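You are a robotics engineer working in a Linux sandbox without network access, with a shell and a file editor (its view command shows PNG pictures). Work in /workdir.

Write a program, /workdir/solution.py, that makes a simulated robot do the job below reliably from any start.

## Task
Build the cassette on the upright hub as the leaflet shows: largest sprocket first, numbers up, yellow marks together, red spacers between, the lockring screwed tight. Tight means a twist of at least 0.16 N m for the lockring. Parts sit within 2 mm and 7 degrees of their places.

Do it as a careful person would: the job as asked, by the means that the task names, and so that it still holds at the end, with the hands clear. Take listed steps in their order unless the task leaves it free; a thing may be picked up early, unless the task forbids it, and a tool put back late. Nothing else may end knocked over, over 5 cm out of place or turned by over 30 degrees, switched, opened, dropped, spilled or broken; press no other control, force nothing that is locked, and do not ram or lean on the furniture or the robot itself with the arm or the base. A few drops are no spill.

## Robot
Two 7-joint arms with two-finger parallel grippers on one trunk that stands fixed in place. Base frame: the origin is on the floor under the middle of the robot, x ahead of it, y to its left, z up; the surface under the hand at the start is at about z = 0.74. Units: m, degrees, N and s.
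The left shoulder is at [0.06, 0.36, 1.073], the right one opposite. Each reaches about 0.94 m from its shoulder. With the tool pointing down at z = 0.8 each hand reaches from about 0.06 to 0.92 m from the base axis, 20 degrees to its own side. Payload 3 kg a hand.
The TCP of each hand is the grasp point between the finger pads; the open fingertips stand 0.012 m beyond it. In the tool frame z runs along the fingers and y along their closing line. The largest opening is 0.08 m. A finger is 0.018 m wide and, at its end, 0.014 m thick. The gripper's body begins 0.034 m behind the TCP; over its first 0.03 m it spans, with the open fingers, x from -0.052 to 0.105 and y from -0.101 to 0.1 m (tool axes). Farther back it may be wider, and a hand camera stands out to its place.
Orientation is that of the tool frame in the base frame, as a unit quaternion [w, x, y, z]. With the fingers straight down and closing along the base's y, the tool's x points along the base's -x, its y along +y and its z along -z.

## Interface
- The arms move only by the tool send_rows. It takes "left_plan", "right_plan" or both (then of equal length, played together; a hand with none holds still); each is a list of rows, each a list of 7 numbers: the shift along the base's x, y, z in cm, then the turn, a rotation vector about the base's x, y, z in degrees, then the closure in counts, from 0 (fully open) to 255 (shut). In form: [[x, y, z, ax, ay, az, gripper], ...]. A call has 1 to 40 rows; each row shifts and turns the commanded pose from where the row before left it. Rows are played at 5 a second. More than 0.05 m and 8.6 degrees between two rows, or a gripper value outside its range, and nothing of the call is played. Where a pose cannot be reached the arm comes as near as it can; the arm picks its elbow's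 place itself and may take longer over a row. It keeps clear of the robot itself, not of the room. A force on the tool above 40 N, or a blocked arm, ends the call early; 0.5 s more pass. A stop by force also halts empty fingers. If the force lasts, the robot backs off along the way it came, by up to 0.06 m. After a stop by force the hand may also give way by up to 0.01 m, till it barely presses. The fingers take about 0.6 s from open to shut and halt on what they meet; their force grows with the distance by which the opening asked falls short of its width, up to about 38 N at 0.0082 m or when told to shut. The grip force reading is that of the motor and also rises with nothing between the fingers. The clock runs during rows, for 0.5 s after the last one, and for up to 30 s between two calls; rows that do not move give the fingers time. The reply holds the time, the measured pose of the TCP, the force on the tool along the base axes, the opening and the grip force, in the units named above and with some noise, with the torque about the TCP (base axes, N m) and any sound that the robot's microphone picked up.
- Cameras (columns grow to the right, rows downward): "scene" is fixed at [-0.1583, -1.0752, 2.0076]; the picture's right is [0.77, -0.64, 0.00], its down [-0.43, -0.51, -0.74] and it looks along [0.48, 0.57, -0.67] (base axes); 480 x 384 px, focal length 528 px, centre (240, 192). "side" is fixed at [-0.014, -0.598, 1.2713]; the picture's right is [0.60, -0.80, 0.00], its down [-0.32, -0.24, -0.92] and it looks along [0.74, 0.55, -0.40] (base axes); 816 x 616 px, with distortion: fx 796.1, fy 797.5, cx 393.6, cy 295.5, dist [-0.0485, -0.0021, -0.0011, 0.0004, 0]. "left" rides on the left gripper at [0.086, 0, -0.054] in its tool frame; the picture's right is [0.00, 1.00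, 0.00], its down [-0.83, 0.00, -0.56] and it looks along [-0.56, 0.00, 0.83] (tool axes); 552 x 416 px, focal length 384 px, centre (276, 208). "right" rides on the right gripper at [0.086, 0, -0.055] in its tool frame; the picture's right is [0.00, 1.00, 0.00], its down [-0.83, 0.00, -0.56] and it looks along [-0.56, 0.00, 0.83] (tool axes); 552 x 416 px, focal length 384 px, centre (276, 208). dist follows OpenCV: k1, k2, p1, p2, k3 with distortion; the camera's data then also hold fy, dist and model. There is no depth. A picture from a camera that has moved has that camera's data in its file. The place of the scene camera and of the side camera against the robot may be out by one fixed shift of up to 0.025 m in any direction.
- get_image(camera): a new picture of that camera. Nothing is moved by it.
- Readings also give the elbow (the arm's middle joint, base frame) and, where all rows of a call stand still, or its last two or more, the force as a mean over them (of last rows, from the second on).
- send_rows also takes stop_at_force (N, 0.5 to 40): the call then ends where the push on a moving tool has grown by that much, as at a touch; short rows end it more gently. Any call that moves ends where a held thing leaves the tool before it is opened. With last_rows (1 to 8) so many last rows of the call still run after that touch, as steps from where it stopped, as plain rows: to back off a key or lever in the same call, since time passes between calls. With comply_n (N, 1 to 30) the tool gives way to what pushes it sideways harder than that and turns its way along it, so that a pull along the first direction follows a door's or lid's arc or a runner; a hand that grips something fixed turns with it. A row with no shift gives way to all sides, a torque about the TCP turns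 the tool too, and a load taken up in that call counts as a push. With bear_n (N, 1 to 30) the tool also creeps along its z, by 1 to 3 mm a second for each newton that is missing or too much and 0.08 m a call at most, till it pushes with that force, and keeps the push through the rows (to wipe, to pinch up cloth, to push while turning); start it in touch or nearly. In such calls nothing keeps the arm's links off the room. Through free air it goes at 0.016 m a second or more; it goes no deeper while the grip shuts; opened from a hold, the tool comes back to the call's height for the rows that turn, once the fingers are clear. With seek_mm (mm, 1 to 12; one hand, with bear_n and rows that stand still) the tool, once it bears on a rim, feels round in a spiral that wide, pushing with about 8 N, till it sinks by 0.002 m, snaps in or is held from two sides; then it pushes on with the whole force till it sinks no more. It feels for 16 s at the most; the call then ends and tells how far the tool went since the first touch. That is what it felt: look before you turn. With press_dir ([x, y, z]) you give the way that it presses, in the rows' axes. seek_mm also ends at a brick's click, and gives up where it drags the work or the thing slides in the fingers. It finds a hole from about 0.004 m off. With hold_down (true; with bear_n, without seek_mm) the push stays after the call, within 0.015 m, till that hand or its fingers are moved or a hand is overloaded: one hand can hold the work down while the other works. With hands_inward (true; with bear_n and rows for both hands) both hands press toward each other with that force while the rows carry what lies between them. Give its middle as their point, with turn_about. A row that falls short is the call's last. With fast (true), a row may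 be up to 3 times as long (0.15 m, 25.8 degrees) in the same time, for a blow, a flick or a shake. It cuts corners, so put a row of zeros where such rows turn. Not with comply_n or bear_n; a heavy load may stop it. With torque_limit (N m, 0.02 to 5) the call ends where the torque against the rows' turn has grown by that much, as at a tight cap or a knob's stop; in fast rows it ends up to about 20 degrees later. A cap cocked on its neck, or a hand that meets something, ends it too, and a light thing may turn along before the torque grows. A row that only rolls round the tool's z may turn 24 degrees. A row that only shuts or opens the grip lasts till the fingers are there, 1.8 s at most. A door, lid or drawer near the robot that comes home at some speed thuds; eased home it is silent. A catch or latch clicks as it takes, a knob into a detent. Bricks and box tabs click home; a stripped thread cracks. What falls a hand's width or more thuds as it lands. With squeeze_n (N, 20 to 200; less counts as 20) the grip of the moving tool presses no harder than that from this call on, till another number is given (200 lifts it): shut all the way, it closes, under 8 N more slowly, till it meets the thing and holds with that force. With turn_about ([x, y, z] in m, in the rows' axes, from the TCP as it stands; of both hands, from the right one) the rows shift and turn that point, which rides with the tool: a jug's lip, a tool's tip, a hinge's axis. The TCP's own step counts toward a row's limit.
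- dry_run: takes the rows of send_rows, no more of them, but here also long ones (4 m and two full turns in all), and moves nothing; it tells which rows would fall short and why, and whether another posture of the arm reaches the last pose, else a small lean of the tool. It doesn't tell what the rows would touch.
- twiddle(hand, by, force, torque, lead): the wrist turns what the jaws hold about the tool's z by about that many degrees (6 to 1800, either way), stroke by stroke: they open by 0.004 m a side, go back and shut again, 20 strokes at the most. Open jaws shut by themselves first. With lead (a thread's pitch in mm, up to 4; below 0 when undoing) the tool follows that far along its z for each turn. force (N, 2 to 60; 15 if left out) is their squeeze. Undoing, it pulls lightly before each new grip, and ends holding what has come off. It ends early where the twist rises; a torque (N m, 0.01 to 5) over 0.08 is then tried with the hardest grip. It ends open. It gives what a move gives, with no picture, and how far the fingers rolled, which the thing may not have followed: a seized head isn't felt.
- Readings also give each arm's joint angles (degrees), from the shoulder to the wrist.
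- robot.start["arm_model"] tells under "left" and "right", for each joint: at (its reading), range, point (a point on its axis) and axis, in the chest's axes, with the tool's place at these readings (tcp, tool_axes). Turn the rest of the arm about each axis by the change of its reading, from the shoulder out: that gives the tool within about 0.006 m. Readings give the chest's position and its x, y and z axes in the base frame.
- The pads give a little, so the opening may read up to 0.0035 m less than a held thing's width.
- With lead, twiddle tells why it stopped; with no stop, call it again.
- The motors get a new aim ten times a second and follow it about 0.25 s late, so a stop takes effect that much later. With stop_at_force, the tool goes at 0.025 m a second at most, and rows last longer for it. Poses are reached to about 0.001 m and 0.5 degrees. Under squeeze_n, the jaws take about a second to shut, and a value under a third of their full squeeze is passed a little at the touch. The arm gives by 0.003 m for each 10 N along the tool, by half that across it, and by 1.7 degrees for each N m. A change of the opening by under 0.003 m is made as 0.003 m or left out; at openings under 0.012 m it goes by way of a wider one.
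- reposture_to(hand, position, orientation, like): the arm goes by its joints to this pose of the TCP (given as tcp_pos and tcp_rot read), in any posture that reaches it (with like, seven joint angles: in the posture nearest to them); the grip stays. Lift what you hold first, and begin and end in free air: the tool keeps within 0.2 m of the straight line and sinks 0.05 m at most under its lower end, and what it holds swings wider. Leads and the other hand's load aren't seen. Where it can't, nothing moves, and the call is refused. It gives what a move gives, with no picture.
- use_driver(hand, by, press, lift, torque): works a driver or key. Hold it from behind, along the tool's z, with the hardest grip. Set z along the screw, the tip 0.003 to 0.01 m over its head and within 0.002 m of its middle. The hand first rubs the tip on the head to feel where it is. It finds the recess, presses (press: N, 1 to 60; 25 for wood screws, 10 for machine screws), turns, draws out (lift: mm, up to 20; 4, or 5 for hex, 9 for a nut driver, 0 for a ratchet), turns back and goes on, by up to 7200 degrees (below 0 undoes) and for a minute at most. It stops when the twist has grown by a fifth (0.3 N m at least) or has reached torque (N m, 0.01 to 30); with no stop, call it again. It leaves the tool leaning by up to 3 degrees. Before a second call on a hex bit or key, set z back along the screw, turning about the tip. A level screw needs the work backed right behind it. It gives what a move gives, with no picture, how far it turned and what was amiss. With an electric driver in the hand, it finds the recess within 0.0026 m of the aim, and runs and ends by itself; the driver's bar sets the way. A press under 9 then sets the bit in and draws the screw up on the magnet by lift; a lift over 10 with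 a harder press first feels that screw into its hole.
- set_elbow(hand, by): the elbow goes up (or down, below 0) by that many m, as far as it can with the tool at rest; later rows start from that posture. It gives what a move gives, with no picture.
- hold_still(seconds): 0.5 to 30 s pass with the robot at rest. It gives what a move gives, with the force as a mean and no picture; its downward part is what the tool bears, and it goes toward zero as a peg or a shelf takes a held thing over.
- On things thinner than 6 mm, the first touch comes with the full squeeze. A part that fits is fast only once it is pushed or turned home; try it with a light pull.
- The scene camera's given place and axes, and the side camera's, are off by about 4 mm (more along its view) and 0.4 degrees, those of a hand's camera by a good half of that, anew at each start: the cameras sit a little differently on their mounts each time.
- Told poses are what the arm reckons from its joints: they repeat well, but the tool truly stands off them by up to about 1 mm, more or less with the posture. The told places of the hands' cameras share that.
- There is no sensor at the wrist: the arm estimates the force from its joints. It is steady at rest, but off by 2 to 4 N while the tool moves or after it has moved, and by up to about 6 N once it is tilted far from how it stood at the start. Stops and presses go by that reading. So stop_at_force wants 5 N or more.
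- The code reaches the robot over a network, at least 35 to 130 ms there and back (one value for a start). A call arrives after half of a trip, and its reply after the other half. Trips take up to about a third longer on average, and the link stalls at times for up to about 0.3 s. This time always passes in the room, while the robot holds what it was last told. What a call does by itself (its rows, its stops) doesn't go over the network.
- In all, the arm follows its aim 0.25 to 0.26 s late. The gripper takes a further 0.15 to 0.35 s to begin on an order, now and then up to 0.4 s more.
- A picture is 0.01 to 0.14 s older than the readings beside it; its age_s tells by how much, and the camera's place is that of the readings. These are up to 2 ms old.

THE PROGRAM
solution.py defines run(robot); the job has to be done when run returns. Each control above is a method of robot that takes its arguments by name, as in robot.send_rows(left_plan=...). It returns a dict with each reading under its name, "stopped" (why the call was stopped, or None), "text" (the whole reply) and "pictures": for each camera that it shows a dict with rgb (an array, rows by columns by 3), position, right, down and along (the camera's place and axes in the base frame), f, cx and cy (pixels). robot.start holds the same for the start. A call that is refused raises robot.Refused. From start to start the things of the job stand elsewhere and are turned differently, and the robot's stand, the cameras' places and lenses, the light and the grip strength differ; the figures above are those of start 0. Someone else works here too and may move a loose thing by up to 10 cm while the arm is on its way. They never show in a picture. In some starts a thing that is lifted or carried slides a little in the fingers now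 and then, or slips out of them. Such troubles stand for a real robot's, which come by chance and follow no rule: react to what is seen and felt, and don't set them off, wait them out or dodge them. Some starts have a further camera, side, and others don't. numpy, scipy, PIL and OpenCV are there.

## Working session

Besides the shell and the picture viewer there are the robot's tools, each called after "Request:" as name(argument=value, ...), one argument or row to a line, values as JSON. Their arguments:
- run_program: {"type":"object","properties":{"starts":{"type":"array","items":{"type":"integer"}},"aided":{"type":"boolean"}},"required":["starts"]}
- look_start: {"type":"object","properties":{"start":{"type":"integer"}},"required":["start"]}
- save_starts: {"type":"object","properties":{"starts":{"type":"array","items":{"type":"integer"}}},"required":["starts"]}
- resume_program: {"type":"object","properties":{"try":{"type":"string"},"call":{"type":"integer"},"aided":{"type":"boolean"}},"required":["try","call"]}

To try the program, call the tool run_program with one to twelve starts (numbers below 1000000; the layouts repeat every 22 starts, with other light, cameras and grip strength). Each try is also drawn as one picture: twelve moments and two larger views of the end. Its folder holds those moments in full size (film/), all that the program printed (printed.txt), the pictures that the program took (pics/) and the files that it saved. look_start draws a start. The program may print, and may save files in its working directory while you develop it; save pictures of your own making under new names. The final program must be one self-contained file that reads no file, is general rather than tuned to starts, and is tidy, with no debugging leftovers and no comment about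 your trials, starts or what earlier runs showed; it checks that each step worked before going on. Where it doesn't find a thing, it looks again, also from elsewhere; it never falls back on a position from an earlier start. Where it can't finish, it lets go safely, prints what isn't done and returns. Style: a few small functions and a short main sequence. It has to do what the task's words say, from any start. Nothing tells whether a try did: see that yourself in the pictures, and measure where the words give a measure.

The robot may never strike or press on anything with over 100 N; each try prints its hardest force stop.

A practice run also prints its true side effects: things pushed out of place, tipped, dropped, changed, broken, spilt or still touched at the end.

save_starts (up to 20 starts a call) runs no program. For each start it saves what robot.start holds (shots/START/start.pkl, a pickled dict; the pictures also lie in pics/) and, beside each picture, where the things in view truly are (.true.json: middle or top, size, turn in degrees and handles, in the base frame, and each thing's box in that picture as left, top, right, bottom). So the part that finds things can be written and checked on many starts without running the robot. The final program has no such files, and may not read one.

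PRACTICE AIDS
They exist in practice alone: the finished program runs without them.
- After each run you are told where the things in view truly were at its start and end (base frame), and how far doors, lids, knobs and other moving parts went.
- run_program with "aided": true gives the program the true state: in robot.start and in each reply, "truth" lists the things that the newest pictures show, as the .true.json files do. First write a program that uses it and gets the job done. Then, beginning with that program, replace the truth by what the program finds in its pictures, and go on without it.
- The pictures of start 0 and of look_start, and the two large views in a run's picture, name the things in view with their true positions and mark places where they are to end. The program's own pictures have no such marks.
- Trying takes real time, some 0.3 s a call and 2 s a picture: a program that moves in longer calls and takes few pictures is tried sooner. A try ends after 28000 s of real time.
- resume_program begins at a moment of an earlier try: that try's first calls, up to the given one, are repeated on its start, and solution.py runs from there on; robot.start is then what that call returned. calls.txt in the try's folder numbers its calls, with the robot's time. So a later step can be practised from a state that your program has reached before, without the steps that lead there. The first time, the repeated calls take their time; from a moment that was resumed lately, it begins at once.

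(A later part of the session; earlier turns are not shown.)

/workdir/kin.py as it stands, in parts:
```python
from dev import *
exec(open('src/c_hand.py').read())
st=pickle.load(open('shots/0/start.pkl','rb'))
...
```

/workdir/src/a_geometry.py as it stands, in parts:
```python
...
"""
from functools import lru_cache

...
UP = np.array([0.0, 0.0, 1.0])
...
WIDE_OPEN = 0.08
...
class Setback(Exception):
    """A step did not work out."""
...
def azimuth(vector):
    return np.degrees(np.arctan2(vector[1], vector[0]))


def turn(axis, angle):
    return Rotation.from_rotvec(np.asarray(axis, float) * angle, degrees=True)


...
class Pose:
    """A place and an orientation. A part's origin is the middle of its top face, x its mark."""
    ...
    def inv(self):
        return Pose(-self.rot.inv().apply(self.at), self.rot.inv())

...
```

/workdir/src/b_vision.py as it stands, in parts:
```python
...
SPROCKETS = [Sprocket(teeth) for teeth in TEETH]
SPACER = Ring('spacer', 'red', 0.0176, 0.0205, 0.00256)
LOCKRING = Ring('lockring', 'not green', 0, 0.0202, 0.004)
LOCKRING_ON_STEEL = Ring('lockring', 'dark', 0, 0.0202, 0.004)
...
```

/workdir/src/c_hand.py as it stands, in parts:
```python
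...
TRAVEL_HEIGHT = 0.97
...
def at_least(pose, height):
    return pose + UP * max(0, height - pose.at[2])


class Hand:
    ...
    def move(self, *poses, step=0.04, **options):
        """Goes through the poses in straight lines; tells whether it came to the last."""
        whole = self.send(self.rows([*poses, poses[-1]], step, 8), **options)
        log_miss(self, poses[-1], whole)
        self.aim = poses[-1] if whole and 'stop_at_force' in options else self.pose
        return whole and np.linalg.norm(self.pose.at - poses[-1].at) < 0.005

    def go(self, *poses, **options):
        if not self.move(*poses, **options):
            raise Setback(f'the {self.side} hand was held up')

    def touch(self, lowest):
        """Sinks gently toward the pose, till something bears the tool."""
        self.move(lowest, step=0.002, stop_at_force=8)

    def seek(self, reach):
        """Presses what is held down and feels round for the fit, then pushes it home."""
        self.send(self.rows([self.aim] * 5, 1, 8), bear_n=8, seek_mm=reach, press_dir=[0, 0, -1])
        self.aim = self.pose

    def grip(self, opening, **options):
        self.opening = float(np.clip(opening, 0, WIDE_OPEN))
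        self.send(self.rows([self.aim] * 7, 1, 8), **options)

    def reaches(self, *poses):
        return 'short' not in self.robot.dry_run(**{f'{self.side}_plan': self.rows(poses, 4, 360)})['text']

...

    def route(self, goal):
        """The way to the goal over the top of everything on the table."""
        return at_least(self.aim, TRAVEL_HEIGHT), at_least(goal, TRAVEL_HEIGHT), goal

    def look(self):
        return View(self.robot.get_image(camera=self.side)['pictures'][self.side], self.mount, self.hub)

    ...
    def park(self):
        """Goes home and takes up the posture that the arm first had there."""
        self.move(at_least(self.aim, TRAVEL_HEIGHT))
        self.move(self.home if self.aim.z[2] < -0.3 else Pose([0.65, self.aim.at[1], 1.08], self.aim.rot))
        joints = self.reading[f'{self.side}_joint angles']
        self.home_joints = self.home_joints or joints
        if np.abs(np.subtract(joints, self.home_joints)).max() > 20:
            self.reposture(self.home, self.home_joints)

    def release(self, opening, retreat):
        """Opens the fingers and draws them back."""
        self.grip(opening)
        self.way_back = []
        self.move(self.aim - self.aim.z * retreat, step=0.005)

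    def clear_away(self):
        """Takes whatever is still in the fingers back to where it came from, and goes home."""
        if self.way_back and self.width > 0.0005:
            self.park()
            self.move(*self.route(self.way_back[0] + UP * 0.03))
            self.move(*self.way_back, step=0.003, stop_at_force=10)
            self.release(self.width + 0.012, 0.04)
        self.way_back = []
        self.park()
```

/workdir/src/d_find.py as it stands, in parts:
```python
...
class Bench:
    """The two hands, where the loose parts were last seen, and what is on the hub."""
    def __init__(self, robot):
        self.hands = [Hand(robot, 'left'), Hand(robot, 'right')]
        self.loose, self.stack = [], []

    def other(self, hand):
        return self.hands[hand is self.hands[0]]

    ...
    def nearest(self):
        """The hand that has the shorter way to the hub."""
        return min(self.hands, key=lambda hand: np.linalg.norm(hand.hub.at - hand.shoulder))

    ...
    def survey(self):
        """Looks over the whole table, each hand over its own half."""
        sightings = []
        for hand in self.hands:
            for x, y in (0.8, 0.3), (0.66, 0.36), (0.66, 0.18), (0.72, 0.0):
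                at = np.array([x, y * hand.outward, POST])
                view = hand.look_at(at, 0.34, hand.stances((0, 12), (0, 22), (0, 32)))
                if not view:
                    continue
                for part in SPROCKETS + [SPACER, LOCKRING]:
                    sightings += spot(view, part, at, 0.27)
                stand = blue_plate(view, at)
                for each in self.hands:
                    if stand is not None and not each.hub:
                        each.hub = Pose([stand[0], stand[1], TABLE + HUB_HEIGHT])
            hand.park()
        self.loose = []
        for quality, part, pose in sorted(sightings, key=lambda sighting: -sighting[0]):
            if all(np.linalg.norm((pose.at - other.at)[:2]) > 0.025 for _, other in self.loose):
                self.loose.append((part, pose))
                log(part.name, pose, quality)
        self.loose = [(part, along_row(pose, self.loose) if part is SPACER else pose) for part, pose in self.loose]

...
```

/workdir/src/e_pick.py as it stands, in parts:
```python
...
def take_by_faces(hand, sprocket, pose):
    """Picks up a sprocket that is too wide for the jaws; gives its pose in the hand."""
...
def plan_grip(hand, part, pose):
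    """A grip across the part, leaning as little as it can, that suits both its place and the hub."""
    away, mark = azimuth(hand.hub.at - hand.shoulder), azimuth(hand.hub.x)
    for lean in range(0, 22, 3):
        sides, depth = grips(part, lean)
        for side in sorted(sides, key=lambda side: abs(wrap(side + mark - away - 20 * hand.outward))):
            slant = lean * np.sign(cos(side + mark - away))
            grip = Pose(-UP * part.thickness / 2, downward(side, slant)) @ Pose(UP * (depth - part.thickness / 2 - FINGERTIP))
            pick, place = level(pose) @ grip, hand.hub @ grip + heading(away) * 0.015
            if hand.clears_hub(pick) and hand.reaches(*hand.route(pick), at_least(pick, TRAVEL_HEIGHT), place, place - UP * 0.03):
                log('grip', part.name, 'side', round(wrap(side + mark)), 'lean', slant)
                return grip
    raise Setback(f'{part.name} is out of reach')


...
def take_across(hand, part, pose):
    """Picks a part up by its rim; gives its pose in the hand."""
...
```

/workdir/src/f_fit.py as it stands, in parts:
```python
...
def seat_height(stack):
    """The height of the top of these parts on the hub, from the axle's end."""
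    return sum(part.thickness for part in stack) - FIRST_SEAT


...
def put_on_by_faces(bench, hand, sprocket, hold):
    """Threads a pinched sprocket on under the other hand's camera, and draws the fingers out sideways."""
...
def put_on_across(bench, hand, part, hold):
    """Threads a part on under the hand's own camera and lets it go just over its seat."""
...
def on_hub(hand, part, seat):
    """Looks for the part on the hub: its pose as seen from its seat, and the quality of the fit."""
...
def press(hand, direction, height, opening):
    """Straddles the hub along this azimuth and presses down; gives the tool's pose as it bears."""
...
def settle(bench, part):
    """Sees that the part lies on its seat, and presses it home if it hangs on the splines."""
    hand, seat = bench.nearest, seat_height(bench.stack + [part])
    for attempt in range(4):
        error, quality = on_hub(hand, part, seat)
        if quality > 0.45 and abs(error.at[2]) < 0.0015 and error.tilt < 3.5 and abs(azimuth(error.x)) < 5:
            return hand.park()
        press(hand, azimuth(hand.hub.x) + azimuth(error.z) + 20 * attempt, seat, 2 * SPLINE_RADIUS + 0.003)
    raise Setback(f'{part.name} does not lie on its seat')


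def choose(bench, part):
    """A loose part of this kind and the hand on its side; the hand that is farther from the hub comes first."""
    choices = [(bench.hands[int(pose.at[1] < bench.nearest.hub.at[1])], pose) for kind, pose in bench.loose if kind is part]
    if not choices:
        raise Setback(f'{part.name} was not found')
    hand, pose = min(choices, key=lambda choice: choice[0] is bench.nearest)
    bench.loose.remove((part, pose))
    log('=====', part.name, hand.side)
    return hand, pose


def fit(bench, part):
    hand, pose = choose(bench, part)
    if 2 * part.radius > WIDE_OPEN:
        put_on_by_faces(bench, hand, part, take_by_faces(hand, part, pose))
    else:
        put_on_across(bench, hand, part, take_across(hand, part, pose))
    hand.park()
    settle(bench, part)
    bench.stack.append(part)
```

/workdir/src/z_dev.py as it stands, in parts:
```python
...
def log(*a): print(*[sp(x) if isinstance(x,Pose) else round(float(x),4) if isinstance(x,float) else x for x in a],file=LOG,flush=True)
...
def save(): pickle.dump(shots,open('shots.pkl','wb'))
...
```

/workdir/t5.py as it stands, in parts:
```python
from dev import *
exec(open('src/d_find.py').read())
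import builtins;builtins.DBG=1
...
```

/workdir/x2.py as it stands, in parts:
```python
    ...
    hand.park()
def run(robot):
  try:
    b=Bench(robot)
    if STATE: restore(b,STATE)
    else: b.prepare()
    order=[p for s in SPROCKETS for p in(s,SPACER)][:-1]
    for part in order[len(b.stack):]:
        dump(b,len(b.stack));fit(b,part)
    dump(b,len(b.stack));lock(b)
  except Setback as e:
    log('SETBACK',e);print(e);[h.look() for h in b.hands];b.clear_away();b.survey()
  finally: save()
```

View /workdir/v/a.png

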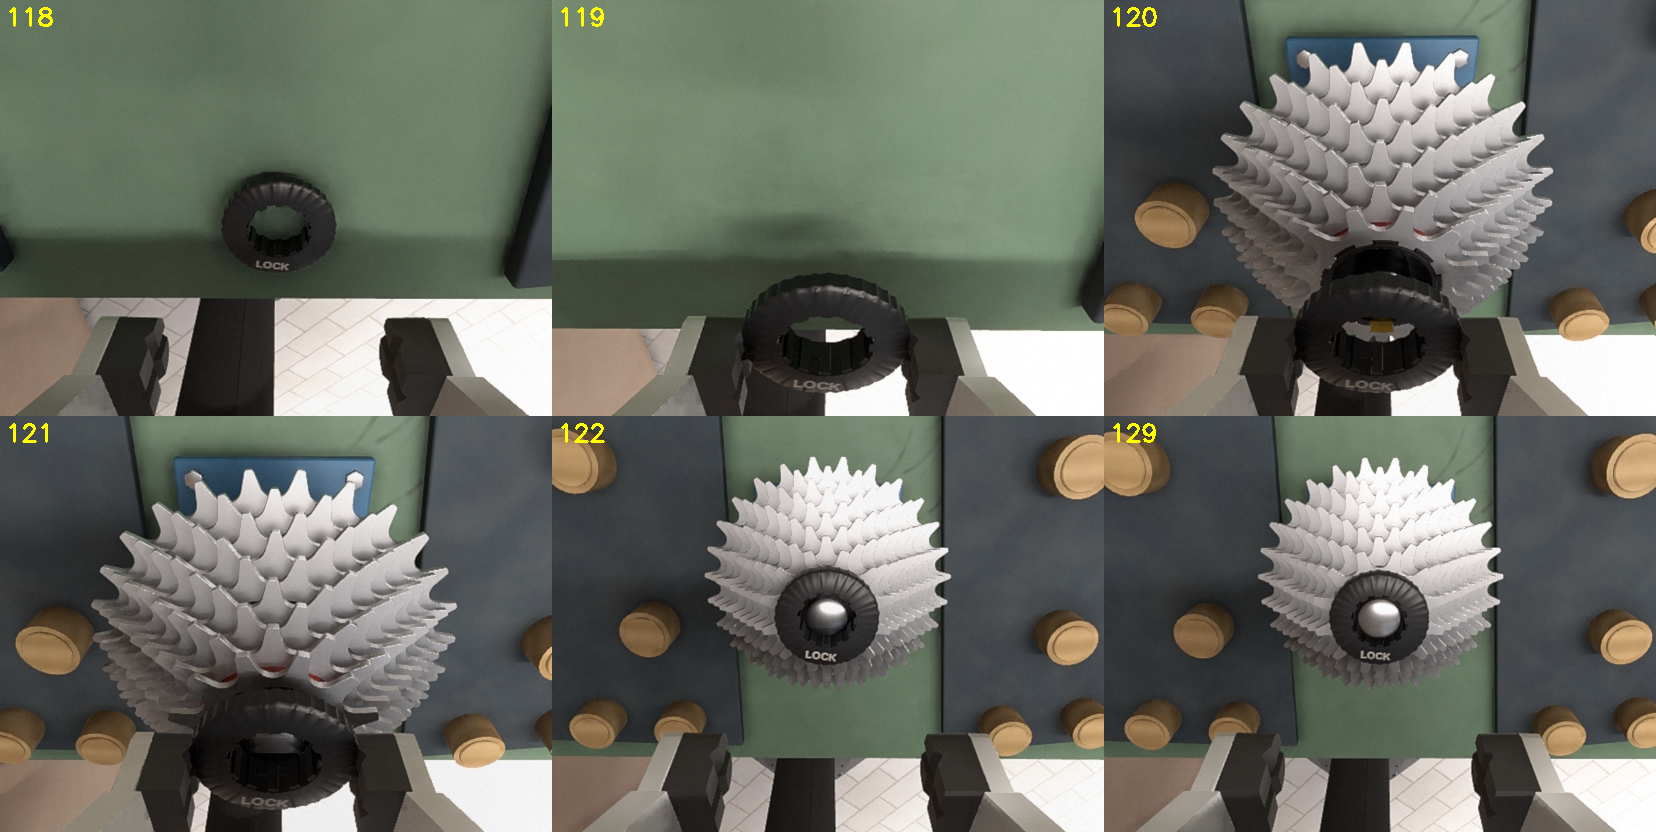

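```bash
cd /workdir && cp -r src src_v2 && python - <<'E'
import re
def sub(f,a,b):
    s=open(f).read(); assert s.count(a)==1,(f,a,s.count(a)); open(f,'w').write(s.replace(a,b))
f='src/c_hand.py'
sub(f,'''    def route(self, goal):
        """The way to the goal over the top of everything on the table."""
        return at_least(self.aim, TRAVEL_HEIGHT), at_least(goal, TRAVEL_HEIGHT), goal
''','''    def roll(self, pose):
        """The camera's side, counted outward from the arm's direction, within the wrist's range."""
        return (self.outward * (azimuth(pose.x) - azimuth(pose.at - self.shoulder)) + 45) % 360 - 45

    def route(self, goal, start=None):
        """The way to the goal over the top of everything on the table, rolling the way that the wrist can."""
        first, last = at_least(start or self.aim, TRAVEL_HEIGHT), at_least(goal, TRAVEL_HEIGHT)
        swing = self.outward * (self.roll(last) - self.roll(first))
        halfway = Pose((first.at + last.at) / 2, first.rot * turn(UP, -swing / 2))
        return (first, halfway, last, goal) if abs(swing) > 130 else (first, last, goal)
''')
sub(f,'''        self.move(at_least(self.aim, TRAVEL_HEIGHT))
        self.move(self.home if self.aim.z[2] < -0.3 else Pose([0.65, self.aim.at[1], 1.08], self.aim.rot))
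''','''        self.move(*self.route(self.home if self.aim.z[2] < -0.3 else Pose([0.65, self.aim.at[1], 1.08], self.aim.rot)))
''')
sub(f,'''        if self.way_back and self.width > 0.0005:
            self.park()
            self.move(*self.route(self.way_back[0] + UP * 0.03))
            self.move(*self.way_back, step=0.003, stop_at_force=10)
            self.release(self.width + 0.012, 0.04)
        self.way_back = []
        self.park()
''','''        self.park()
        if self.way_back and self.width > 0.0005:
            self.move(*self.route(self.way_back[0] + UP * 0.03))
            self.move(*self.way_back, step=0.003, stop_at_force=10)
            self.release(self.width + 0.012, 0.04)
            self.park()
        self.way_back = []
''')
sub(f,'''raise Setback(f'the {self.side} hand was held up')''','''raise Setback(self.reading['stopped'] or f'the {self.side} hand fell short')''')
f='src/e_pick.py'
sub(f,"hand.reaches(*hand.route(pick), at_least(pick, TRAVEL_HEIGHT), place, place - UP * 0.03)","hand.reaches(*hand.route(pick), *hand.route(place - UP * 0.03, pick))")
f='src/f_fit.py'
sub(f,"if quality > 0.45 and abs(error.at[2]) < 0.0015 and error.tilt < 3.5 and abs(azimuth(error.x)) < 5:","if quality > 0.45 and -0.003 < error.at[2] < 0.0015 and error.tilt < 5 and abs(azimuth(error.x)) < 5:")
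s=open(f).read()
s=s[:s.index('def choose(')]+'''def choose(bench, part):
    """A loose part of this kind and the hand on its side; the hand that is farther from the hub comes first."""
    choices = [(bench.hands[int(pose.at[1] < bench.nearest.hub.at[1])], pose) for kind, pose in bench.loose if kind is part]
    if not choices:
        raise Setback(f'{part.name} was not found')
    hand, pose = min(choices, key=lambda choice: choice[0] is bench.nearest)
    log('=====', part.name, hand.side)
    bench.loose.remove((part, pose))
    bench.in_work = pose
    return hand, pose


def is_on_hub(bench, part, seat):
    """Whether an earlier attempt has left the part on the hub."""
    if not bench.in_work:
        return False
    _, quality = on_hub(bench.nearest, part, seat)
    bench.nearest.park()
    return quality > 0.6


def fit(bench, part):
    """Puts a sprocket or a spacer on the stack."""
    if not is_on_hub(bench, part, seat_height(bench.stack + [part])):
        hand, pose = choose(bench, part)
        if 2 * part.radius > WIDE_OPEN:
            put_on_by_faces(bench, hand, part, take_by_faces(hand, part, pose))
        else:
            put_on_across(bench, hand, part, take_across(hand, part, pose))
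        hand.park()
    settle(bench, part)
    bench.stack.append(part)
    bench.in_work = None


'''
open(f,'w').write(s)
f='src/d_find.py'
sub(f,"self.loose, self.stack = [], []","self.loose, self.stack, self.in_work = [], [], None")
sub(f,'''            if all(np.linalg.norm((pose.at - other.at)[:2]) > 0.025 for _, other in self.loose):
''','''            if part not in self.stack[::2] and all(np.linalg.norm((pose.at - other.at)[:2]) > 0.025 for _, other in self.loose):
''')
open('src/g_main.py','w').write('''# ---------------------------------------------------------------- the lockring

TIGHT = 0.25        # N m
THREAD_PITCH = 0.001


def press_stack(bench):
    """Presses the stack together; gives the tool's pose with the fingertips on the last sprocket."""
    hand = bench.nearest
    floor = press(hand, 30 * hand.outward, seat_height(bench.stack), 0.042)
    hand.park()
    return floor


def set_lockring(bench):
    """Stands the lockring on the hub's thread."""
    hand, seat = bench.nearest, seat_height(bench.stack + [LOCKRING])
    if is_on_hub(bench, LOCKRING_ON_STEEL, seat):
        return
    hold = take_across(hand, LOCKRING, choose(bench, LOCKRING)[1])
    hand.go(*hand.route((hand.hub + UP * 0.018) @ hold.inv()))
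    hand.go((hand.hub + UP * 0.014) @ hold.inv())
    hand.touch(hand.hub @ hold.inv())
    log('ring', hand.hub.inv() @ hand.pose @ hold)
    if (hand.pose @ hold).at[2] > hand.hub.at[2] + 0.0075:
        hand.seek(4)
    hand.release(0.05, 0.05)
    if not is_on_hub(bench, LOCKRING_ON_STEEL, seat):
        raise Setback('the lockring is not on the hub')


def tighten(bench, floor):
    """Screws the lockring down turn by turn, the fingertips always just clear of the last sprocket."""
    hand, seat = bench.nearest, seat_height(bench.stack + [LOCKRING])
    rise = on_hub(hand, LOCKRING_ON_STEEL, seat)[0].at[2]
    hand.opening = 0.05
    hand.go(*hand.route(floor + UP * 0.03))
    for turns in range(10):
        height = max(0.0024, rise - turns * THREAD_PITCH)
        hand.grip(0.048)
        hand.go(floor + UP * height, step=0.005)
        stop = hand.twiddle(by=360, force=20, torque=TIGHT, lead=1000 * THREAD_PITCH if height > 0.0032 else 0.05)
        log('TW', height, (hand.pose.at - floor.at) * 1000, stop)
        if stop:
            break
    hand.release(0.05, 0.05)
    error, quality = on_hub(hand, LOCKRING_ON_STEEL, seat)
    if 'torque asked' not in stop or quality < 0.5 or error.at[2] > 0.0015:
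        raise Setback('the lockring is not tight')
    hand.park()


# ---------------------------------------------------------------- the job

def persist(bench, step, *arguments):
    """Does a step; after a setback it clears the hands away, looks round and tries again."""
    for _ in range(4):
        try:
            return step(bench, *arguments)
        except Setback as setback:
            log('SETBACK', setback); [hand.look() for hand in bench.hands]
            print(f'Trying again: {setback}')
            bench.clear_away()
            bench.survey()
    return step(bench, *arguments)


def run(robot):
    bench = Bench(robot)
    order = [part for sprocket in SPROCKETS for part in (sprocket, SPACER)][:-1]
    try:
        persist(bench, Bench.prepare)
        for part in order:
            persist(bench, fit, part)
        floor = persist(bench, press_stack)
        persist(bench, set_lockring)
        persist(bench, tighten, floor)
    except Setback as setback:
        missing = [part.name for part in order[len(bench.stack):]] + ['tight lockring']
        print(f'Stopped: {setback}. Not done: {", ".join(missing)}.')
        with suppress(Setback):
            bench.clear_away()
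''')
sub('src/a_geometry.py',"from functools import lru_cache","from contextlib import suppress")
sub('src/c_hand.py','''    def reaches(self''','''    def twiddle(self, **options):
        """Turns what lies between the jaws; gives the reason if it stopped early."""
        self.reading = self.robot.twiddle(hand=self.side, **options)
        self.aim, self.opening = self.pose, self.width
        return self.reading['stopped'] or ''

    def reaches(self''')
open('x5.py','w').write('''
job=run
def run(robot):
    try: job(robot);log('END')
    finally: save()
''')
E
python mk.py x5.py
```

```text
(no output)
```

Request:
run_program(
  starts=[6,8,9,10,11,12],
)

```text
start 6: the program ran to its end; ended at 1457 s after 884 calls; force stops 1, the hardest at 41 N; side effects: none; picture: runs/029_start6/film.png
truly, at the start (base frame, m): cassette sprocket middle [0.813, 0.377, 0.775], turned -67.0 degrees; cassette sprocket middle [0.818, 0.217, 0.775], turned -67.0 degrees; cassette sprocket middle [0.687, 0.402, 0.775], turned -87.0 degrees; cassette sprocket middle [0.691, 0.296, 0.775], turned -103.0 degrees; cassette sprocket middle [0.694, 0.184, 0.775], turned -119.0 degrees; spacer ring middle [0.59, 0.393, 0.775], turned -88.0 degrees; spacer ring middle [0.592, 0.318, 0.775], turned -88.0 degrees; spacer ring middle [0.594, 0.243, 0.775], turned -88.0 degrees; spacer ring middle [0.596, 0.168, 0.775], turned -88.0 degrees; cassette sprocket middle [0.872, -0.217, 0.775], turned -100.0 degrees; cassette sprocket middle [0.868, -0.377, 0.775], turned -98.0 degrees; cassette sprocket middle [0.741, -0.223, 0.775], turned -123.0 degrees; cassette sprocket middle [0.743, -0.364, 0.775], turned -123.0 degrees; spacer ring middle [0.65, -0.179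, 0.775], turned -92.0 degrees; spacer ring middle [0.648, -0.253, 0.775], turned -92.0 degrees; spacer ring middle [0.646, -0.328, 0.775], turned -92.0 degrees
truly, at the end (base frame, m): cassette sprocket middle [0.768, -0.015, 0.865], turned -91.0 degrees; cassette sprocket middle [0.768, -0.015, 0.878], turned -91.0 degrees; cassette sprocket middle [0.768, -0.015, 0.899], turned -90.0 degrees; cassette sprocket middle [0.768, -0.015, 0.886], turned -90.0 degrees; cassette sprocket middle [0.768, -0.015, 0.894], turned -90.0 degrees; spacer ring middle [0.768, -0.015, 0.876], turned -89.0 degrees; spacer ring middle [0.768, -0.015, 0.88], turned -90.0 degrees; spacer ring middle [0.768, -0.015, 0.867], turned -91.0 degrees; spacer ring middle [0.768, -0.015, 0.871], turned -89.0 degrees; cassette sprocket middle [0.769, -0.015, 0.874], turned -90.0 degrees; cassette sprocket middle [0.768, -0.015, 0.869], turned -89.0 degrees; cassette sprocket middle [0.768, -0.015, 0.882], turned -90.0 degrees; cassette sprocket middle [0.768, -0.015, 0.89], turned -89.0 degrees; spacer ring middle [0.768, -0.015, 0.897], turned -91.0 degrees; spacer ring middle [0.768, -0.015, 0.892], turned -90.0 degrees; spacer ring middle [0.768, -0.015, 0.888], turned -90.0 degrees
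Trying again: the left hand fell short

start 8: the program ran to its end; ended at 1271 s after 947 calls; force stops 0; side effects: none; picture: runs/029_start8/film.png
truly, at the start (base frame, m): cassette sprocket middle [0.842, 0.307, 0.775], turned -72.0 degrees; cassette sprocket middle [0.832, 0.147, 0.775], turned -72.0 degrees; cassette sprocket middle [0.719, 0.343, 0.775], turned -92.0 degrees; cassette sprocket middle [0.712, 0.237, 0.775], turned -109.0 degrees; cassette sprocket middle [0.705, 0.125, 0.775], turned -125.0 degrees; spacer ring middle [0.62, 0.343, 0.775], turned -94.0 degrees; spacer ring middle [0.616, 0.268, 0.775], turned -94.0 degrees; spacer ring middle [0.611, 0.193, 0.775], turned -94.0 degrees; spacer ring middle [0.607, 0.119, 0.775], turned -94.0 degrees; cassette sprocket middle [0.863, -0.249, 0.775], turned -109.0 degrees; cassette sprocket middle [0.832, -0.406, 0.775], turned -108.0 degrees; cassette sprocket middle [0.732, -0.234, 0.775], turned -133.0 degrees; cassette sprocket middle [0.711, -0.372, 0.775], turned -133.0 degrees; spacer ring middle [0.65, -0.175, 0.775], turned -101.0 degrees; spacer ring middle [0.636, -0.248, 0.775], turned -101.0 degrees; spacer ring middle [0.621, -0.322, 0.775], turned -101.0 degrees
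truly, at the end (base frame, m): cassette sprocket middle [0.768, -0.065, 0.865], turned -90.0 degrees; cassette sprocket middle [0.768, -0.065, 0.878], turned -90.0 degrees; cassette sprocket middle [0.768, -0.065, 0.899], turned -90.0 degrees; cassette sprocket middle [0.768, -0.065, 0.886], turned -90.0 degrees; cassette sprocket middle [0.768, -0.065, 0.894], turned -89.0 degrees; spacer ring middle [0.768, -0.065, 0.88], turned -89.0 degrees; spacer ring middle [0.768, -0.065, 0.876], turned -89.0 degrees; spacer ring middle [0.768, -0.065, 0.871], turned -90.0 degrees; spacer ring middle [0.768, -0.065, 0.867], turned -88.0 degrees; cassette sprocket middle [0.768, -0.065, 0.874], turned -91.0 degrees; cassette sprocket middle [0.769, -0.065, 0.869], turned -90.0 degrees; cassette sprocket middle [0.768, -0.065, 0.882], turned -89.0 degrees; cassette sprocket middle [0.768, -0.065, 0.89], turned -90.0 degrees; spacer ring middle [0.768, -0.065, 0.888], turned -90.0 degrees; spacer ring middle [0.768, -0.065, 0.897], turned -90.0 degrees; spacer ring middle [0.768, -0.065, 0.884], turned -89.0 degrees

start 9: the program ran to its end; ended at 1525 s after 888 calls; force stops 0; side effects: none; picture: runs/029_start9/film.png
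truly, at the start (base frame, m): cassette sprocket middle [0.833, 0.422, 0.775], turned -69.0 degrees; cassette sprocket middle [0.832, 0.262, 0.775], turned -69.0 degrees; cassette sprocket middle [0.708, 0.45, 0.775], turned -89.0 degrees; cassette sprocket middle [0.707, 0.344, 0.775], turned -105.0 degrees; cassette sprocket middle [0.707, 0.232, 0.775], turned -121.0 degrees; spacer ring middle [0.61, 0.445, 0.775], turned -90.0 degrees; spacer ring middle [0.609, 0.37, 0.775], turned -90.0 degrees; spacer ring middle [0.609, 0.295, 0.775], turned -90.0 degrees; spacer ring middle [0.609, 0.22, 0.775], turned -90.0 degrees; cassette sprocket middle [0.872, -0.198, 0.775], turned -97.0 degrees; cassette sprocket middle [0.875, -0.358, 0.775], turned -95.0 degrees; cassette sprocket middle [0.741, -0.211, 0.775], turned -121.0 degrees; cassette sprocket middle [0.749, -0.351, 0.775], turned -120.0 degrees; spacer ring middle [0.648, -0.17, 0.775], turned -89.0 degrees; spacer ring middle [0.649, -0.245, 0.775], turned -89.0 degrees; spacer ring middle [0.651, -0.32, 0.775], turned -89.0 degrees
truly, at the end (base frame, m): cassette sprocket middle [0.768, 0.035, 0.865], turned -91.0 degrees; cassette sprocket middle [0.768, 0.035, 0.878], turned -91.0 degrees; cassette sprocket middle [0.768, 0.035, 0.899], turned -90.0 degrees; cassette sprocket middle [0.768, 0.035, 0.886], turned -90.0 degrees; cassette sprocket middle [0.768, 0.035, 0.894], turned -91.0 degrees; spacer ring middle [0.768, 0.035, 0.884], turned -92.0 degrees; spacer ring middle [0.768, 0.035, 0.888], turned -90.0 degrees; spacer ring middle [0.768, 0.035, 0.892], turned -70.0 degrees; spacer ring middle [0.768, 0.035, 0.897], turned -91.0 degrees; cassette sprocket middle [0.769, 0.035, 0.874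], turned -90.0 degrees; cassette sprocket middle [0.768, 0.035, 0.869], turned -90.0 degrees; cassette sprocket middle [0.768, 0.035, 0.882], turned -91.0 degrees; cassette sprocket middle [0.768, 0.035, 0.89], turned -90.0 degrees; spacer ring middle [0.768, 0.035, 0.88], turned -91.0 degrees; spacer ring middle [0.768, 0.035, 0.871], turned -90.0 degrees; spacer ring middle [0.768, 0.035, 0.876], turned -113.0 degrees
Trying again: spacer does not lie on its seat

start 10: the program ran to its end; ended at 1531 s after 1020 calls; force stops 0; side effects: none; picture: runs/029_start10/film.png
truly, at the start (base frame, m): cassette sprocket middle [0.859, 0.485, 0.775], turned -71.0 degrees; cassette sprocket middle [0.853, 0.325, 0.775], turned -71.0 degrees; cassette sprocket middle [0.735, 0.517, 0.775], turned -91.0 degrees; cassette sprocket middle [0.731, 0.411, 0.775], turned -107.0 degrees; cassette sprocket middle [0.726, 0.3, 0.775], turned -123.0 degrees; spacer ring middle [0.637, 0.516, 0.775], turned -92.0 degrees; spacer ring middle [0.634, 0.441, 0.775], turned -92.0 degrees; spacer ring middle [0.631, 0.366, 0.775], turned -92.0 degrees; spacer ring middle [0.628, 0.291, 0.775], turned -92.0 degrees; cassette sprocket middle [0.837, -0.139, 0.775], turned -101.0 degrees; cassette sprocket middle [0.828, -0.299, 0.775], turned -100.0 degrees; cassette sprocket middle [0.705, -0.142, 0.775], turned -125.0 degrees; cassette sprocket middle [0.704, -0.282, 0.775], turned -125.0 degrees; spacer ring middle [0.616, -0.094, 0.775], turned -93.0 degrees; spacer ring middle [0.612, -0.169, 0.775], turned -93.0 degrees; spacer ring middle [0.608, -0.244, 0.775], turned -93.0 degrees
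truly, at the end (base frame, m): cassette sprocket middle [0.769, 0.085, 0.865], turned -90.0 degrees; cassette sprocket middle [0.768, 0.085, 0.878], turned -90.0 degrees; cassette sprocket middle [0.768, 0.085, 0.899], turned -91.0 degrees; cassette sprocket middle [0.768, 0.085, 0.886], turned -90.0 degrees; cassette sprocket middle [0.768, 0.085, 0.894], turned -91.0 degrees; spacer ring middle [0.768, 0.085, 0.892], turned -92.0 degrees; spacer ring middle [0.768, 0.085, 0.897], turned -90.0 degrees; spacer ring middle [0.768, 0.085, 0.888], turned -92.0 degrees; spacer ring middle [0.768, 0.085, 0.884], turned -87.0 degrees; cassette sprocket middle [0.768, 0.085, 0.874], turned -89.0 degrees; cassette sprocket middle [0.768, 0.085, 0.869], turned -90.0 degrees; cassette sprocket middle [0.768, 0.085, 0.882], turned -89.0 degrees; cassette sprocket middle [0.768, 0.085, 0.89], turned -91.0 degrees; spacer ring middle [0.768, 0.085, 0.871], turned -90.0 degrees; spacer ring middle [0.768, 0.085, 0.867], turned -90.0 degrees; spacer ring middle [0.768, 0.085, 0.876], turned -89.0 degrees
Trying again: the right hand fell short

start 11: the program ran to its end; ended at 1018 s after 631 calls; force stops 0; side effects: none; picture: runs/029_start11/film.png
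truly, at the start (base frame, m): cassette sprocket middle [0.846, 0.373, 0.775], turned -67.0 degrees; cassette sprocket middle [0.85, 0.213, 0.775], turned -67.0 degrees; cassette sprocket middle [0.721, 0.398, 0.775], turned -88.0 degrees; cassette sprocket middle [0.723, 0.292, 0.775], turned -104.0 degrees; cassette sprocket middle [0.726, 0.18, 0.775], turned -120.0 degrees; spacer ring middle [0.623, 0.39, 0.775], turned -89.0 degrees; spacer ring middle [0.625, 0.315, 0.775], turned -89.0 degrees; spacer ring middle [0.626, 0.24, 0.775], turned -89.0 degrees; spacer ring middle [0.628, 0.165, 0.775], turned -89.0 degrees; cassette sprocket middle [0.867, -0.188, 0.775], turned -99.0 degrees; cassette sprocket middle [0.865, -0.348, 0.775], turned -97.0 degrees; cassette sprocket middle [0.736, -0.196, 0.775], turned -123.0 degrees; cassette sprocket middle [0.74, -0.336, 0.775], turned -122.0 degrees; spacer ring middle [0.644, -0.153, 0.775], turned -91.0 degrees; spacer ring middle [0.643, -0.228, 0.775], turned -91.0 degrees; spacer ring middle [0.642, -0.303, 0.775], turned -91.0 degrees
truly, at the end (base frame, m): cassette sprocket middle [0.768, -0.015, 0.865], turned -90.0 degrees; cassette sprocket middle [0.768, -0.015, 0.878], turned -91.0 degrees; cassette sprocket middle [0.721, 0.398, 0.775], turned -88.0 degrees; cassette sprocket middle [0.723, 0.292, 0.775], turned -104.0 degrees; cassette sprocket middle [0.726, 0.18, 0.775], turned -120.0 degrees; spacer ring middle [0.768, -0.015, 0.88], turned -58.0 degrees; spacer ring middle [0.768, -0.015, 0.867], turned -88.0 degrees; spacer ring middle [0.768, -0.015, 0.871], turned -90.0 degrees; spacer ring middle [0.768, -0.015, 0.876], turned -90.0 degrees; cassette sprocket middle [0.768, -0.015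, 0.874], turned -90.0 degrees; cassette sprocket middle [0.768, -0.015, 0.869], turned -90.0 degrees; cassette sprocket middle [0.753, -0.208, 0.771], turned -120.0 degrees; cassette sprocket middle [0.74, -0.336, 0.775], turned -122.0 degrees; spacer ring middle [0.644, -0.153, 0.775], turned -91.0 degrees; spacer ring middle [0.643, -0.228, 0.775], turned -91.0 degrees; spacer ring middle [0.642, -0.303, 0.775], turned -91.0 degrees
Trying again: the right hand fell short
Trying again: stopped in row 5 (right hand): the held thing left the tool; the commanded pose is now the measured one
Trying again: sprocket 20 was not found
Trying again: sprocket 20 was not found
Trying again: sprocket 20 was not found
Stopped: sprocket 20 was not found. Not done: sprocket 20, spacer, sprocket 18, spacer, sprocket 16, spacer, sprocket 14, spacer, sprocket 12, tight lockring.

start 12: the program ran to its end; ended at 1379 s after 782 calls; force stops 0; side effects: none; picture: runs/029_start12/film.png
truly, at the start (base frame, m): cassette sprocket middle [0.828, 0.416, 0.775], turned -70.0 degrees; cassette sprocket middle [0.825, 0.256, 0.775], turned -69.0 degrees; cassette sprocket middle [0.703, 0.446, 0.775], turned -90.0 degrees; cassette sprocket middle [0.702, 0.34, 0.775], turned -106.0 degrees; cassette sprocket middle [0.7, 0.228, 0.775], turned -122.0 degrees; spacer ring middle [0.605, 0.442, 0.775], turned -91.0 degrees; spacer ring middle [0.604, 0.367, 0.775], turned -91.0 degrees; spacer ring middle [0.603, 0.292, 0.775], turned -91.0 degrees; spacer ring middle [0.602, 0.217, 0.775], turned -91.0 degrees; cassette sprocket middle [0.868, -0.203, 0.775], turned -100.0 degrees; cassette sprocket middle [0.864, -0.363, 0.775], turned -98.0 degrees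; cassette sprocket middle [0.737, -0.209, 0.775], turned -123.0 degrees; cassette sprocket middle [0.739, -0.35, 0.775], turned -123.0 degrees; spacer ring middle [0.646, -0.164, 0.775], turned -92.0 degrees; spacer ring middle [0.644, -0.239, 0.775], turned -92.0 degrees; spacer ring middle [0.642, -0.314, 0.775], turned -92.0 degrees
truly, at the end (base frame, m): cassette sprocket middle [0.768, 0.035, 0.865], turned -90.0 degrees; cassette sprocket middle [0.768, 0.035, 0.878], turned -89.0 degrees; cassette sprocket middle [0.768, 0.035, 0.899], turned -90.0 degrees; cassette sprocket middle [0.768, 0.035, 0.886], turned -90.0 degrees; cassette sprocket middle [0.768, 0.035, 0.894], turned -91.0 degrees; spacer ring middle [0.768, 0.035, 0.892], turned -89.0 degrees; spacer ring middle [0.768, 0.035, 0.888], turned -98.0 degrees; spacer ring middle [0.768, 0.035, 0.884], turned -112.0 degrees; spacer ring middle [0.768, 0.035, 0.897], turned -82.0 degrees; cassette sprocket middle [0.768, 0.035, 0.874], turned -89.0 degrees; cassette sprocket middle [0.769, 0.035, 0.869], turned -90.0 degrees; cassette sprocket middle [0.768, 0.035, 0.882], turned -89.0 degrees; cassette sprocket middle [0.768, 0.035, 0.89], turned -90.0 degrees; spacer ring middle [0.768, 0.035, 0.871], turned -68.0 degrees; spacer ring middle [0.768, 0.035, 0.867], turned -88.0 degrees; spacer ring middle [0.768, 0.035, 0.88], turned -90.0 degrees
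```

```bash
cd /workdir; for d in runs/029*; do echo == $d; grep -E -B3 -A3 "SETBACK" $d/log.txt | cut -c1-230 | head -40;  grep -E "TW|lockring|^ring|SOUND|stopped" $d/log.txt | grep -v FORCE | cut -c1-200| tail -16; done
```

```text
== runs/029_start10
  miss [0.21 0.24 0.13] gripped 0.0403
  width 0.0403
   right t=695.8 [740.8  20.5 970.8] F[-2.0, -1.5, -0.8] w0.0403   nt 1 at its end (1 is at the shoulder); short by 0.029 m and 0.0 degrees) right 
SETBACK the right hand fell short
[76][77][78][79][80][81][82][83][84][85]sprocket 14 [728.49 299.18 778.31] yaw 147.4 tilt 0.1@79 1.0
sprocket 12 [733.49 518.36 778.92] yaw 179.7 tilt 0.3@-168 1.0
lockring [650.88 170.55 748.3 ] yaw -0.0 tilt 4.3@-82 1.0
   left t=1151.4 [767.7  85.2 904.4] F[-0.5, 1.0, 1.5] w0.0609 SEEK [-0.0015, 0.0, -0.0046] stopped in row 5 (left hand): it sank and bears again, or is held from two sides
   left t=1227.8 [768.2  85.6 908.6] F[2.1, -1.8, 2.0] w0.0528 SEEK [-0.0019, 0.0003, -0.0016] stopped in row 5 (left hand): it sank and bears again, or is held from two sides
===== lockring left
grip lockring side 136 lean -0.0
[142]take lockring [650.84 169.2  748.15] yaw 179.8 tilt 3.8@-45 0.7833
ring [-0.11  0.19  4.71] yaw -0.0 tilt 0.3@130
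[143]SEAT lockring [-1.91  2.21  4.97] yaw 0.3 tilt 0.1 -45 0.83
[144]SEAT lockring [-2.03  2.18  5.03] yaw 0.3 tilt 0.3 63 0.87
TW 0.005 [-0.36 -0.81  4.6 ] 
TW 0.004 [-0.36 -1.01  3.3 ] 
TW 0.003 [-0.36 -0.61  2.5 ] 
TW 0.0024 [-0.36 -0.71  1.  ] 
TW 0.0024 [-0.16 -0.71  2.  ] 
TW 0.0024 [-0.56 -0.31  1.3 ] 
TW 0.0024 [-0.36 -1.21  2.2 ] the twist at the wrist rose to the torque asked for
[145]SEAT lockring [-0.8  -0.14 -0.75] yaw -0.2 tilt 0.7 178 0.97
== runs/029_start11
===== sprocket 26 right
[46]inspect sprocket 26 [ 865.56 -348.24  775.44] yaw 172.8 tilt 0.2@41 1.0
   right t=291.8 [ 860.3 -354.5  857.5] F[0.0, 1.0, -1.3] w0.0549   nt 4 at its end (1 is at the shoulder); short by 0.013 m and 5.0 degrees) right 
SETBACK the right hand fell short
[47][48]   right t=294.8 [ 851.3 -354.4  974.7] F[2.8, 0.3, -0.6] w0.0549   nt 4 at its end (1 is at the shoulder); short by 0.026 m and 4.0 degrees) right 
[49][50][51][52][53][54][55][56]sprocket 22 [848.63 213.73 778.27] yaw -157.4 tilt 0.2@-112 1.0
sprocket 18 [722.95 293.27 778.65] yaw 166.2 tilt 0.3@119 1.0
--
[93]inspect sprocket 20 [ 742.86 -200.75  773.83] yaw 148.5 tilt 31.9@-31 1.0
  width 0.0011
   right t=744.2 [ 722.1 -208.9 1014.7] F[0.2, 0.9, 0.6] w0.0   stopped in row 5 (right hand): the held thing left the tool
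SETBACK stopped in row 5 (right hand): the held thing left the tool; the commanded pose is now the measured one
[94][95][96][97][98][99][100][101][102][103]sprocket 18 [723.19 293.3  779.35] yaw 166.2 tilt 0.6@128 1.0
sprocket 14 [724.74 181.62 778.44] yaw 149.7 tilt 0.1@7 1.0
sprocket 12 [721.23 398.62 778.94] yaw -177.9 tilt 0.2@-127 1.0
--
spacer [ 643.15 -303.24  776.26] yaw -0.0 tilt 1.2@62 0.9833
lockring [655.69  33.37 748.57] yaw -0.0 tilt 3.4@-99 0.9333
[104]SEAT sprocket 20 [-2.9   0.    5.24] yaw 8.6 tilt 10.8 177 0.43
SETBACK sprocket 20 was not found
[105][106][107][108][109][110][111][112][113][114]sprocket 18 [722.39 293.32 777.59] yaw 166.1 tilt 0.2@105 1.0
sprocket 14 [725.56 182.11 779.39] yaw 149.6 tilt 0.1@108 1.0
sprocket 12 [721.21 398.85 778.61] yaw -177.8 tilt 0.3@148 1.0
--
spacer [ 643.35 -302.97  776.92] yaw -0.0 tilt 0.7@51 0.9917
lockring [655.7   33.27 748.52] yaw -0.0 tilt 3.2@-115 0.9333
[115]SEAT sprocket 20 [-3.29 -1.32  3.98] yaw 6.6 tilt 10.2 -168 0.45
SETBACK sprocket 20 was not found
[116][117][118][119][120][121][122][123][124][125]sprocket 18 [723.07 293.07 779.02] yaw 166.1 tilt 0.1@155 1.0
sprocket 14 [725.48 181.87 779.71] yaw 149.7 tilt 0.1@87 1.0
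sprocket 12 [720.88 398.64 778.61] yaw -177.9 tilt 0.3@130 1.0
--
spacer [ 643.28 -378.09  777.83] yaw -0.0 tilt 0.2@141 0.9833
spacer [ 642.72 -303.4   775.66] yaw -0.0 tilt 1.4@54 0.9833
[126]SEAT sprocket 20 [-2.9  -0.34  4.8 ] yaw 8.2 tilt 11.1 180 0.4
SETBACK sprocket 20 was not found
[127][128][129][130][131][132][133][134][135][136]sprocket 18 [723.03 293.03 778.92] yaw 166.1 tilt 0.3@128 1.0
sprocket 14 [724.56 181.18 777.98] yaw 149.6 tilt 0.3@-39 1.0
sprocket 12 [721.48 398.32 779.24] yaw -178.0 tilt 0.1@146 1.0
lockring [656.62  35.74 748.39] yaw 0.1 tilt 3.8@140 0.9833
lockring [655.67  33.21 748.53] yaw -0.1 tilt 3.1@-92 1.0
   right t=529.2 [718.8 -17.2 889.3] F[1.7, 1.6, 1.5] w0.0014 SEEK [-0.0012, -0.0025, -0.01] stopped in row 5 (right hand): it sank and bears again, or is held from two sides
   right t=537.9 [719.3 -13.6 881.3] F[0.3, 1.1, 1.2] w0.0011 SEEK [-0.0012, 0.0012, -0.0184] stopped in row 5 (right hand): it sank and bears again, or is held from two sides
   right t=744.2 [ 722.1 -208.9 1014.7] F[0.2, 0.9, 0.6] w0.0   stopped in row 5 (right hand): the held thing left the tool
SETBACK stopped in row 5 (right hand): the held thing left the tool; the commanded pose is now the measured one
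lockring [655.69  33.37 748.57] yaw -0.0 tilt 3.4@-99 0.9333
lockring [655.7   33.27 748.52] yaw -0.0 tilt 3.2@-115 0.9333
lockring [655.5   33.14 748.51] yaw -0.0 tilt 3.1@-126 0.9833
lockring [656.1   33.27 748.51] yaw -0.0 tilt 3.2@-99 0.9833
== runs/029_start12
lockring [659.13 100.26 748.4 ] yaw 0.0 tilt 3.1@166 1.0
===== lockring left
grip lockring side 136 lean -0.0
[125]take lockring [660.28  97.14 748.03] yaw 180.0 tilt 4.0@-33 0.85
ring [-0.33 -0.57  5.58] yaw -0.1 tilt 0.5@22
[126]SEAT lockring [0.21 0.46 5.42] yaw -0.1 tilt 0.9 -57 0.93
[127]SEAT lockring [-0.03  0.45  5.33] yaw 0.1 tilt 0.2 62 0.93
TW 0.0053 [0.36 0.45 3.8 ] 
TW 0.0043 [-0.04  1.15  4.2 ] 
TW 0.0033 [0.06 0.45 2.5 ] 
TW 0.0024 [-0.04  0.75  1.6 ] 
TW 0.0024 [0.26 1.15 1.5 ] 
TW 0.0024 [0.36 0.25 1.5 ] 
TW 0.0024 [ 0.66 -0.35  3.  ] the twist at the wrist rose to the torque asked for
[128]SEAT lockring [-0.57 -0.02 -0.66] yaw 0.1 tilt 0.6 33 0.9
== runs/029_start6
  miss [-0.08 -0.48  0.24] gripped 0.0609
  width 0.0609
   left t=942.2 [701.6 159.5 969.9] F[-2.3, 1.0, 0.7] w0.0609   nt 7 at its end (1 is at the shoulder); short by 0.009 m and 2.0 degrees) right_
SETBACK the left hand fell short
[110][111]   left t=944.9 [701.5 159.2 969.8] F[-0.9, 0.5, 2.0] w0.0609   nt 7 at its end (1 is at the shoulder); short by 0.023 m and 8.0 degrees) right_
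[112][113][114][115][116][117][118][119]sprocket 12 [688.39 401.04 778.05] yaw -177.1 tilt 0.3@-126 1.0
sprocket 14 [694.83 185.6  778.93] yaw 150.1 tilt 0.4@-76 1.0
lockring [648.09  65.02 748.35] yaw -0.0 tilt 1.4@-78 1.0
===== lockring left
grip lockring side 135 lean -0.0
[138]take lockring [650.34  63.33 748.16] yaw -180.0 tilt 4.7@-48 0.8167
ring [ 0.08 -0.68  7.91] yaw -0.0 tilt 0.3@4
   right t=1198.9 [768.4 -15.5 916.5] F[-9.1, -6.1, 1.3] w0.0388 SEEK [0.0, 0.0, -0.0002] stopped in row 5 (right hand): the force on the tool passed its limit at 41 N (the readings are from after the
[139]SEAT lockring [-0.52 -0.02  5.64] yaw 0.0 tilt 0.9 12 0.93
[140]SEAT lockring [-0.34  0.15  5.69] yaw 0.3 tilt 0.5 84 0.9
TW 0.0057 [-0.51  0.57  4.6 ] 
TW 0.0047 [-0.51  1.07  3.5 ] 
TW 0.0037 [-0.71  0.87  3.4 ] 
TW 0.0027 [-0.41  0.87  1.9 ] 
TW 0.0024 [-0.21  0.97  1.2 ] 
TW 0.0024 [-0.51  0.57  1.4 ] 
TW 0.0024 [-0.71  0.67  2.2 ] the twist at the wrist rose to the torque asked for
[141]SEAT lockring [-0.62 -0.   -0.34] yaw 0.1 tilt 0.8 70 0.93
== runs/029_start8
lockring [676.46  -6.96 748.3 ] yaw -0.1 tilt 3.1@-109 1.0
   right t=449.6 [720.7 -64.5 883. ] F[-1.8, -1.5, 1.1] w0.0012 SEEK [-0.0013, 0.0009, -0.0166] stopped in row 5 (right hand): it sank and bears again, or is held from two sides
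===== lockring left
grip lockring side 135 lean -9.0
[126]take lockring [679.63  -8.06 747.9 ] yaw 179.8 tilt 3.9@-45 0.7667
ring [-1.13 -0.34  6.29] yaw -0.2 tilt 0.3@-19
[127]SEAT lockring [0.17 0.38 5.8 ] yaw -0.1 tilt 0.7 -33 0.85
[128]SEAT lockring [0.31 0.42 6.05] yaw -0.0 tilt 0.4 -27 0.88
TW 0.006 [1.12 0.43 4.2 ] 
TW 0.005 [1.22 0.53 4.4 ] 
TW 0.004 [ 0.72 -0.07  3.2 ] 
TW 0.003 [1.12 0.03 2.3 ] 
TW 0.0024 [1.02 0.23 1.3 ] 
TW 0.0024 [ 0.72 -0.17  1.7 ] the twist at the wrist rose to the torque asked for
[129]SEAT lockring [-0.15 -0.01  0.56] yaw -0.0 tilt 0.4 153 0.98
== runs/029_start9
[49]SEAT spacer [-0.32 -0.06 -2.25] yaw 0.1 tilt 6.7 5 0.98
   left t=362.4 [767.8  35.  880.7] F[0.8, 0.1, 1.3] w0.0377   stopped in row 29 (left hand): FORCE
  pressed -0.8454
SETBACK spacer does not lie on its seat
[50][51][52][53][54][55][56][57][58][59]sprocket 22 [832.03 261.18 776.82] yaw -159.0 tilt 0.3@180 1.0
sprocket 18 [707.6  344.1  775.49] yaw 164.6 tilt 0.4@147 1.0
sprocket 14 [707.98 232.58 777.62] yaw 148.3 tilt 0.0@159 1.0
   right t=885.2 [728.4  36.7 891.3] F[0.8, -0.1, 2.4] w0.0012 SEEK [-0.0011, 0.0007, -0.0088] stopped in row 5 (right hand): it sank and bears again, or is held from two sides
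   left t=1152.9 [767.5  35.2 904. ] F[0.5, -1.1, 1.9] w0.0607 SEEK [-0.0007, 0.0005, -0.0059] stopped in row 5 (left hand): it sank and bears again, or is held from two sides
===== lockring right
grip lockring side -46 lean 0.0
[142]take lockring [604.69 -55.17 748.44] yaw -179.9 tilt 3.9@138 0.85
ring [0.64 0.63 5.91] yaw 0.1 tilt 0.5@-112
[143]SEAT lockring [ 0.26 -2.65  5.38] yaw 0.3 tilt 0.6 78 0.88
[144]SEAT lockring [ 0.21 -2.5   5.57] yaw 0.4 tilt 1.1 95 0.83
TW 0.0056 [0.28 0.63 4.8 ] 
TW 0.0046 [0.28 0.63 3.4 ] 
TW 0.0036 [0.18 0.83 2.7 ] 
TW 0.0026 [0.38 0.73 2.  ] 
TW 0.0024 [0.78 0.23 0.9 ] 
TW 0.0024 [0.48 0.53 1.9 ] 
TW 0.0024 [0.48 0.33 2.  ] the twist at the wrist rose to the torque asked for
[145]SEAT lockring [-0.75 -0.19 -0.57] yaw -0.0 tilt 0.2 143 0.92
```

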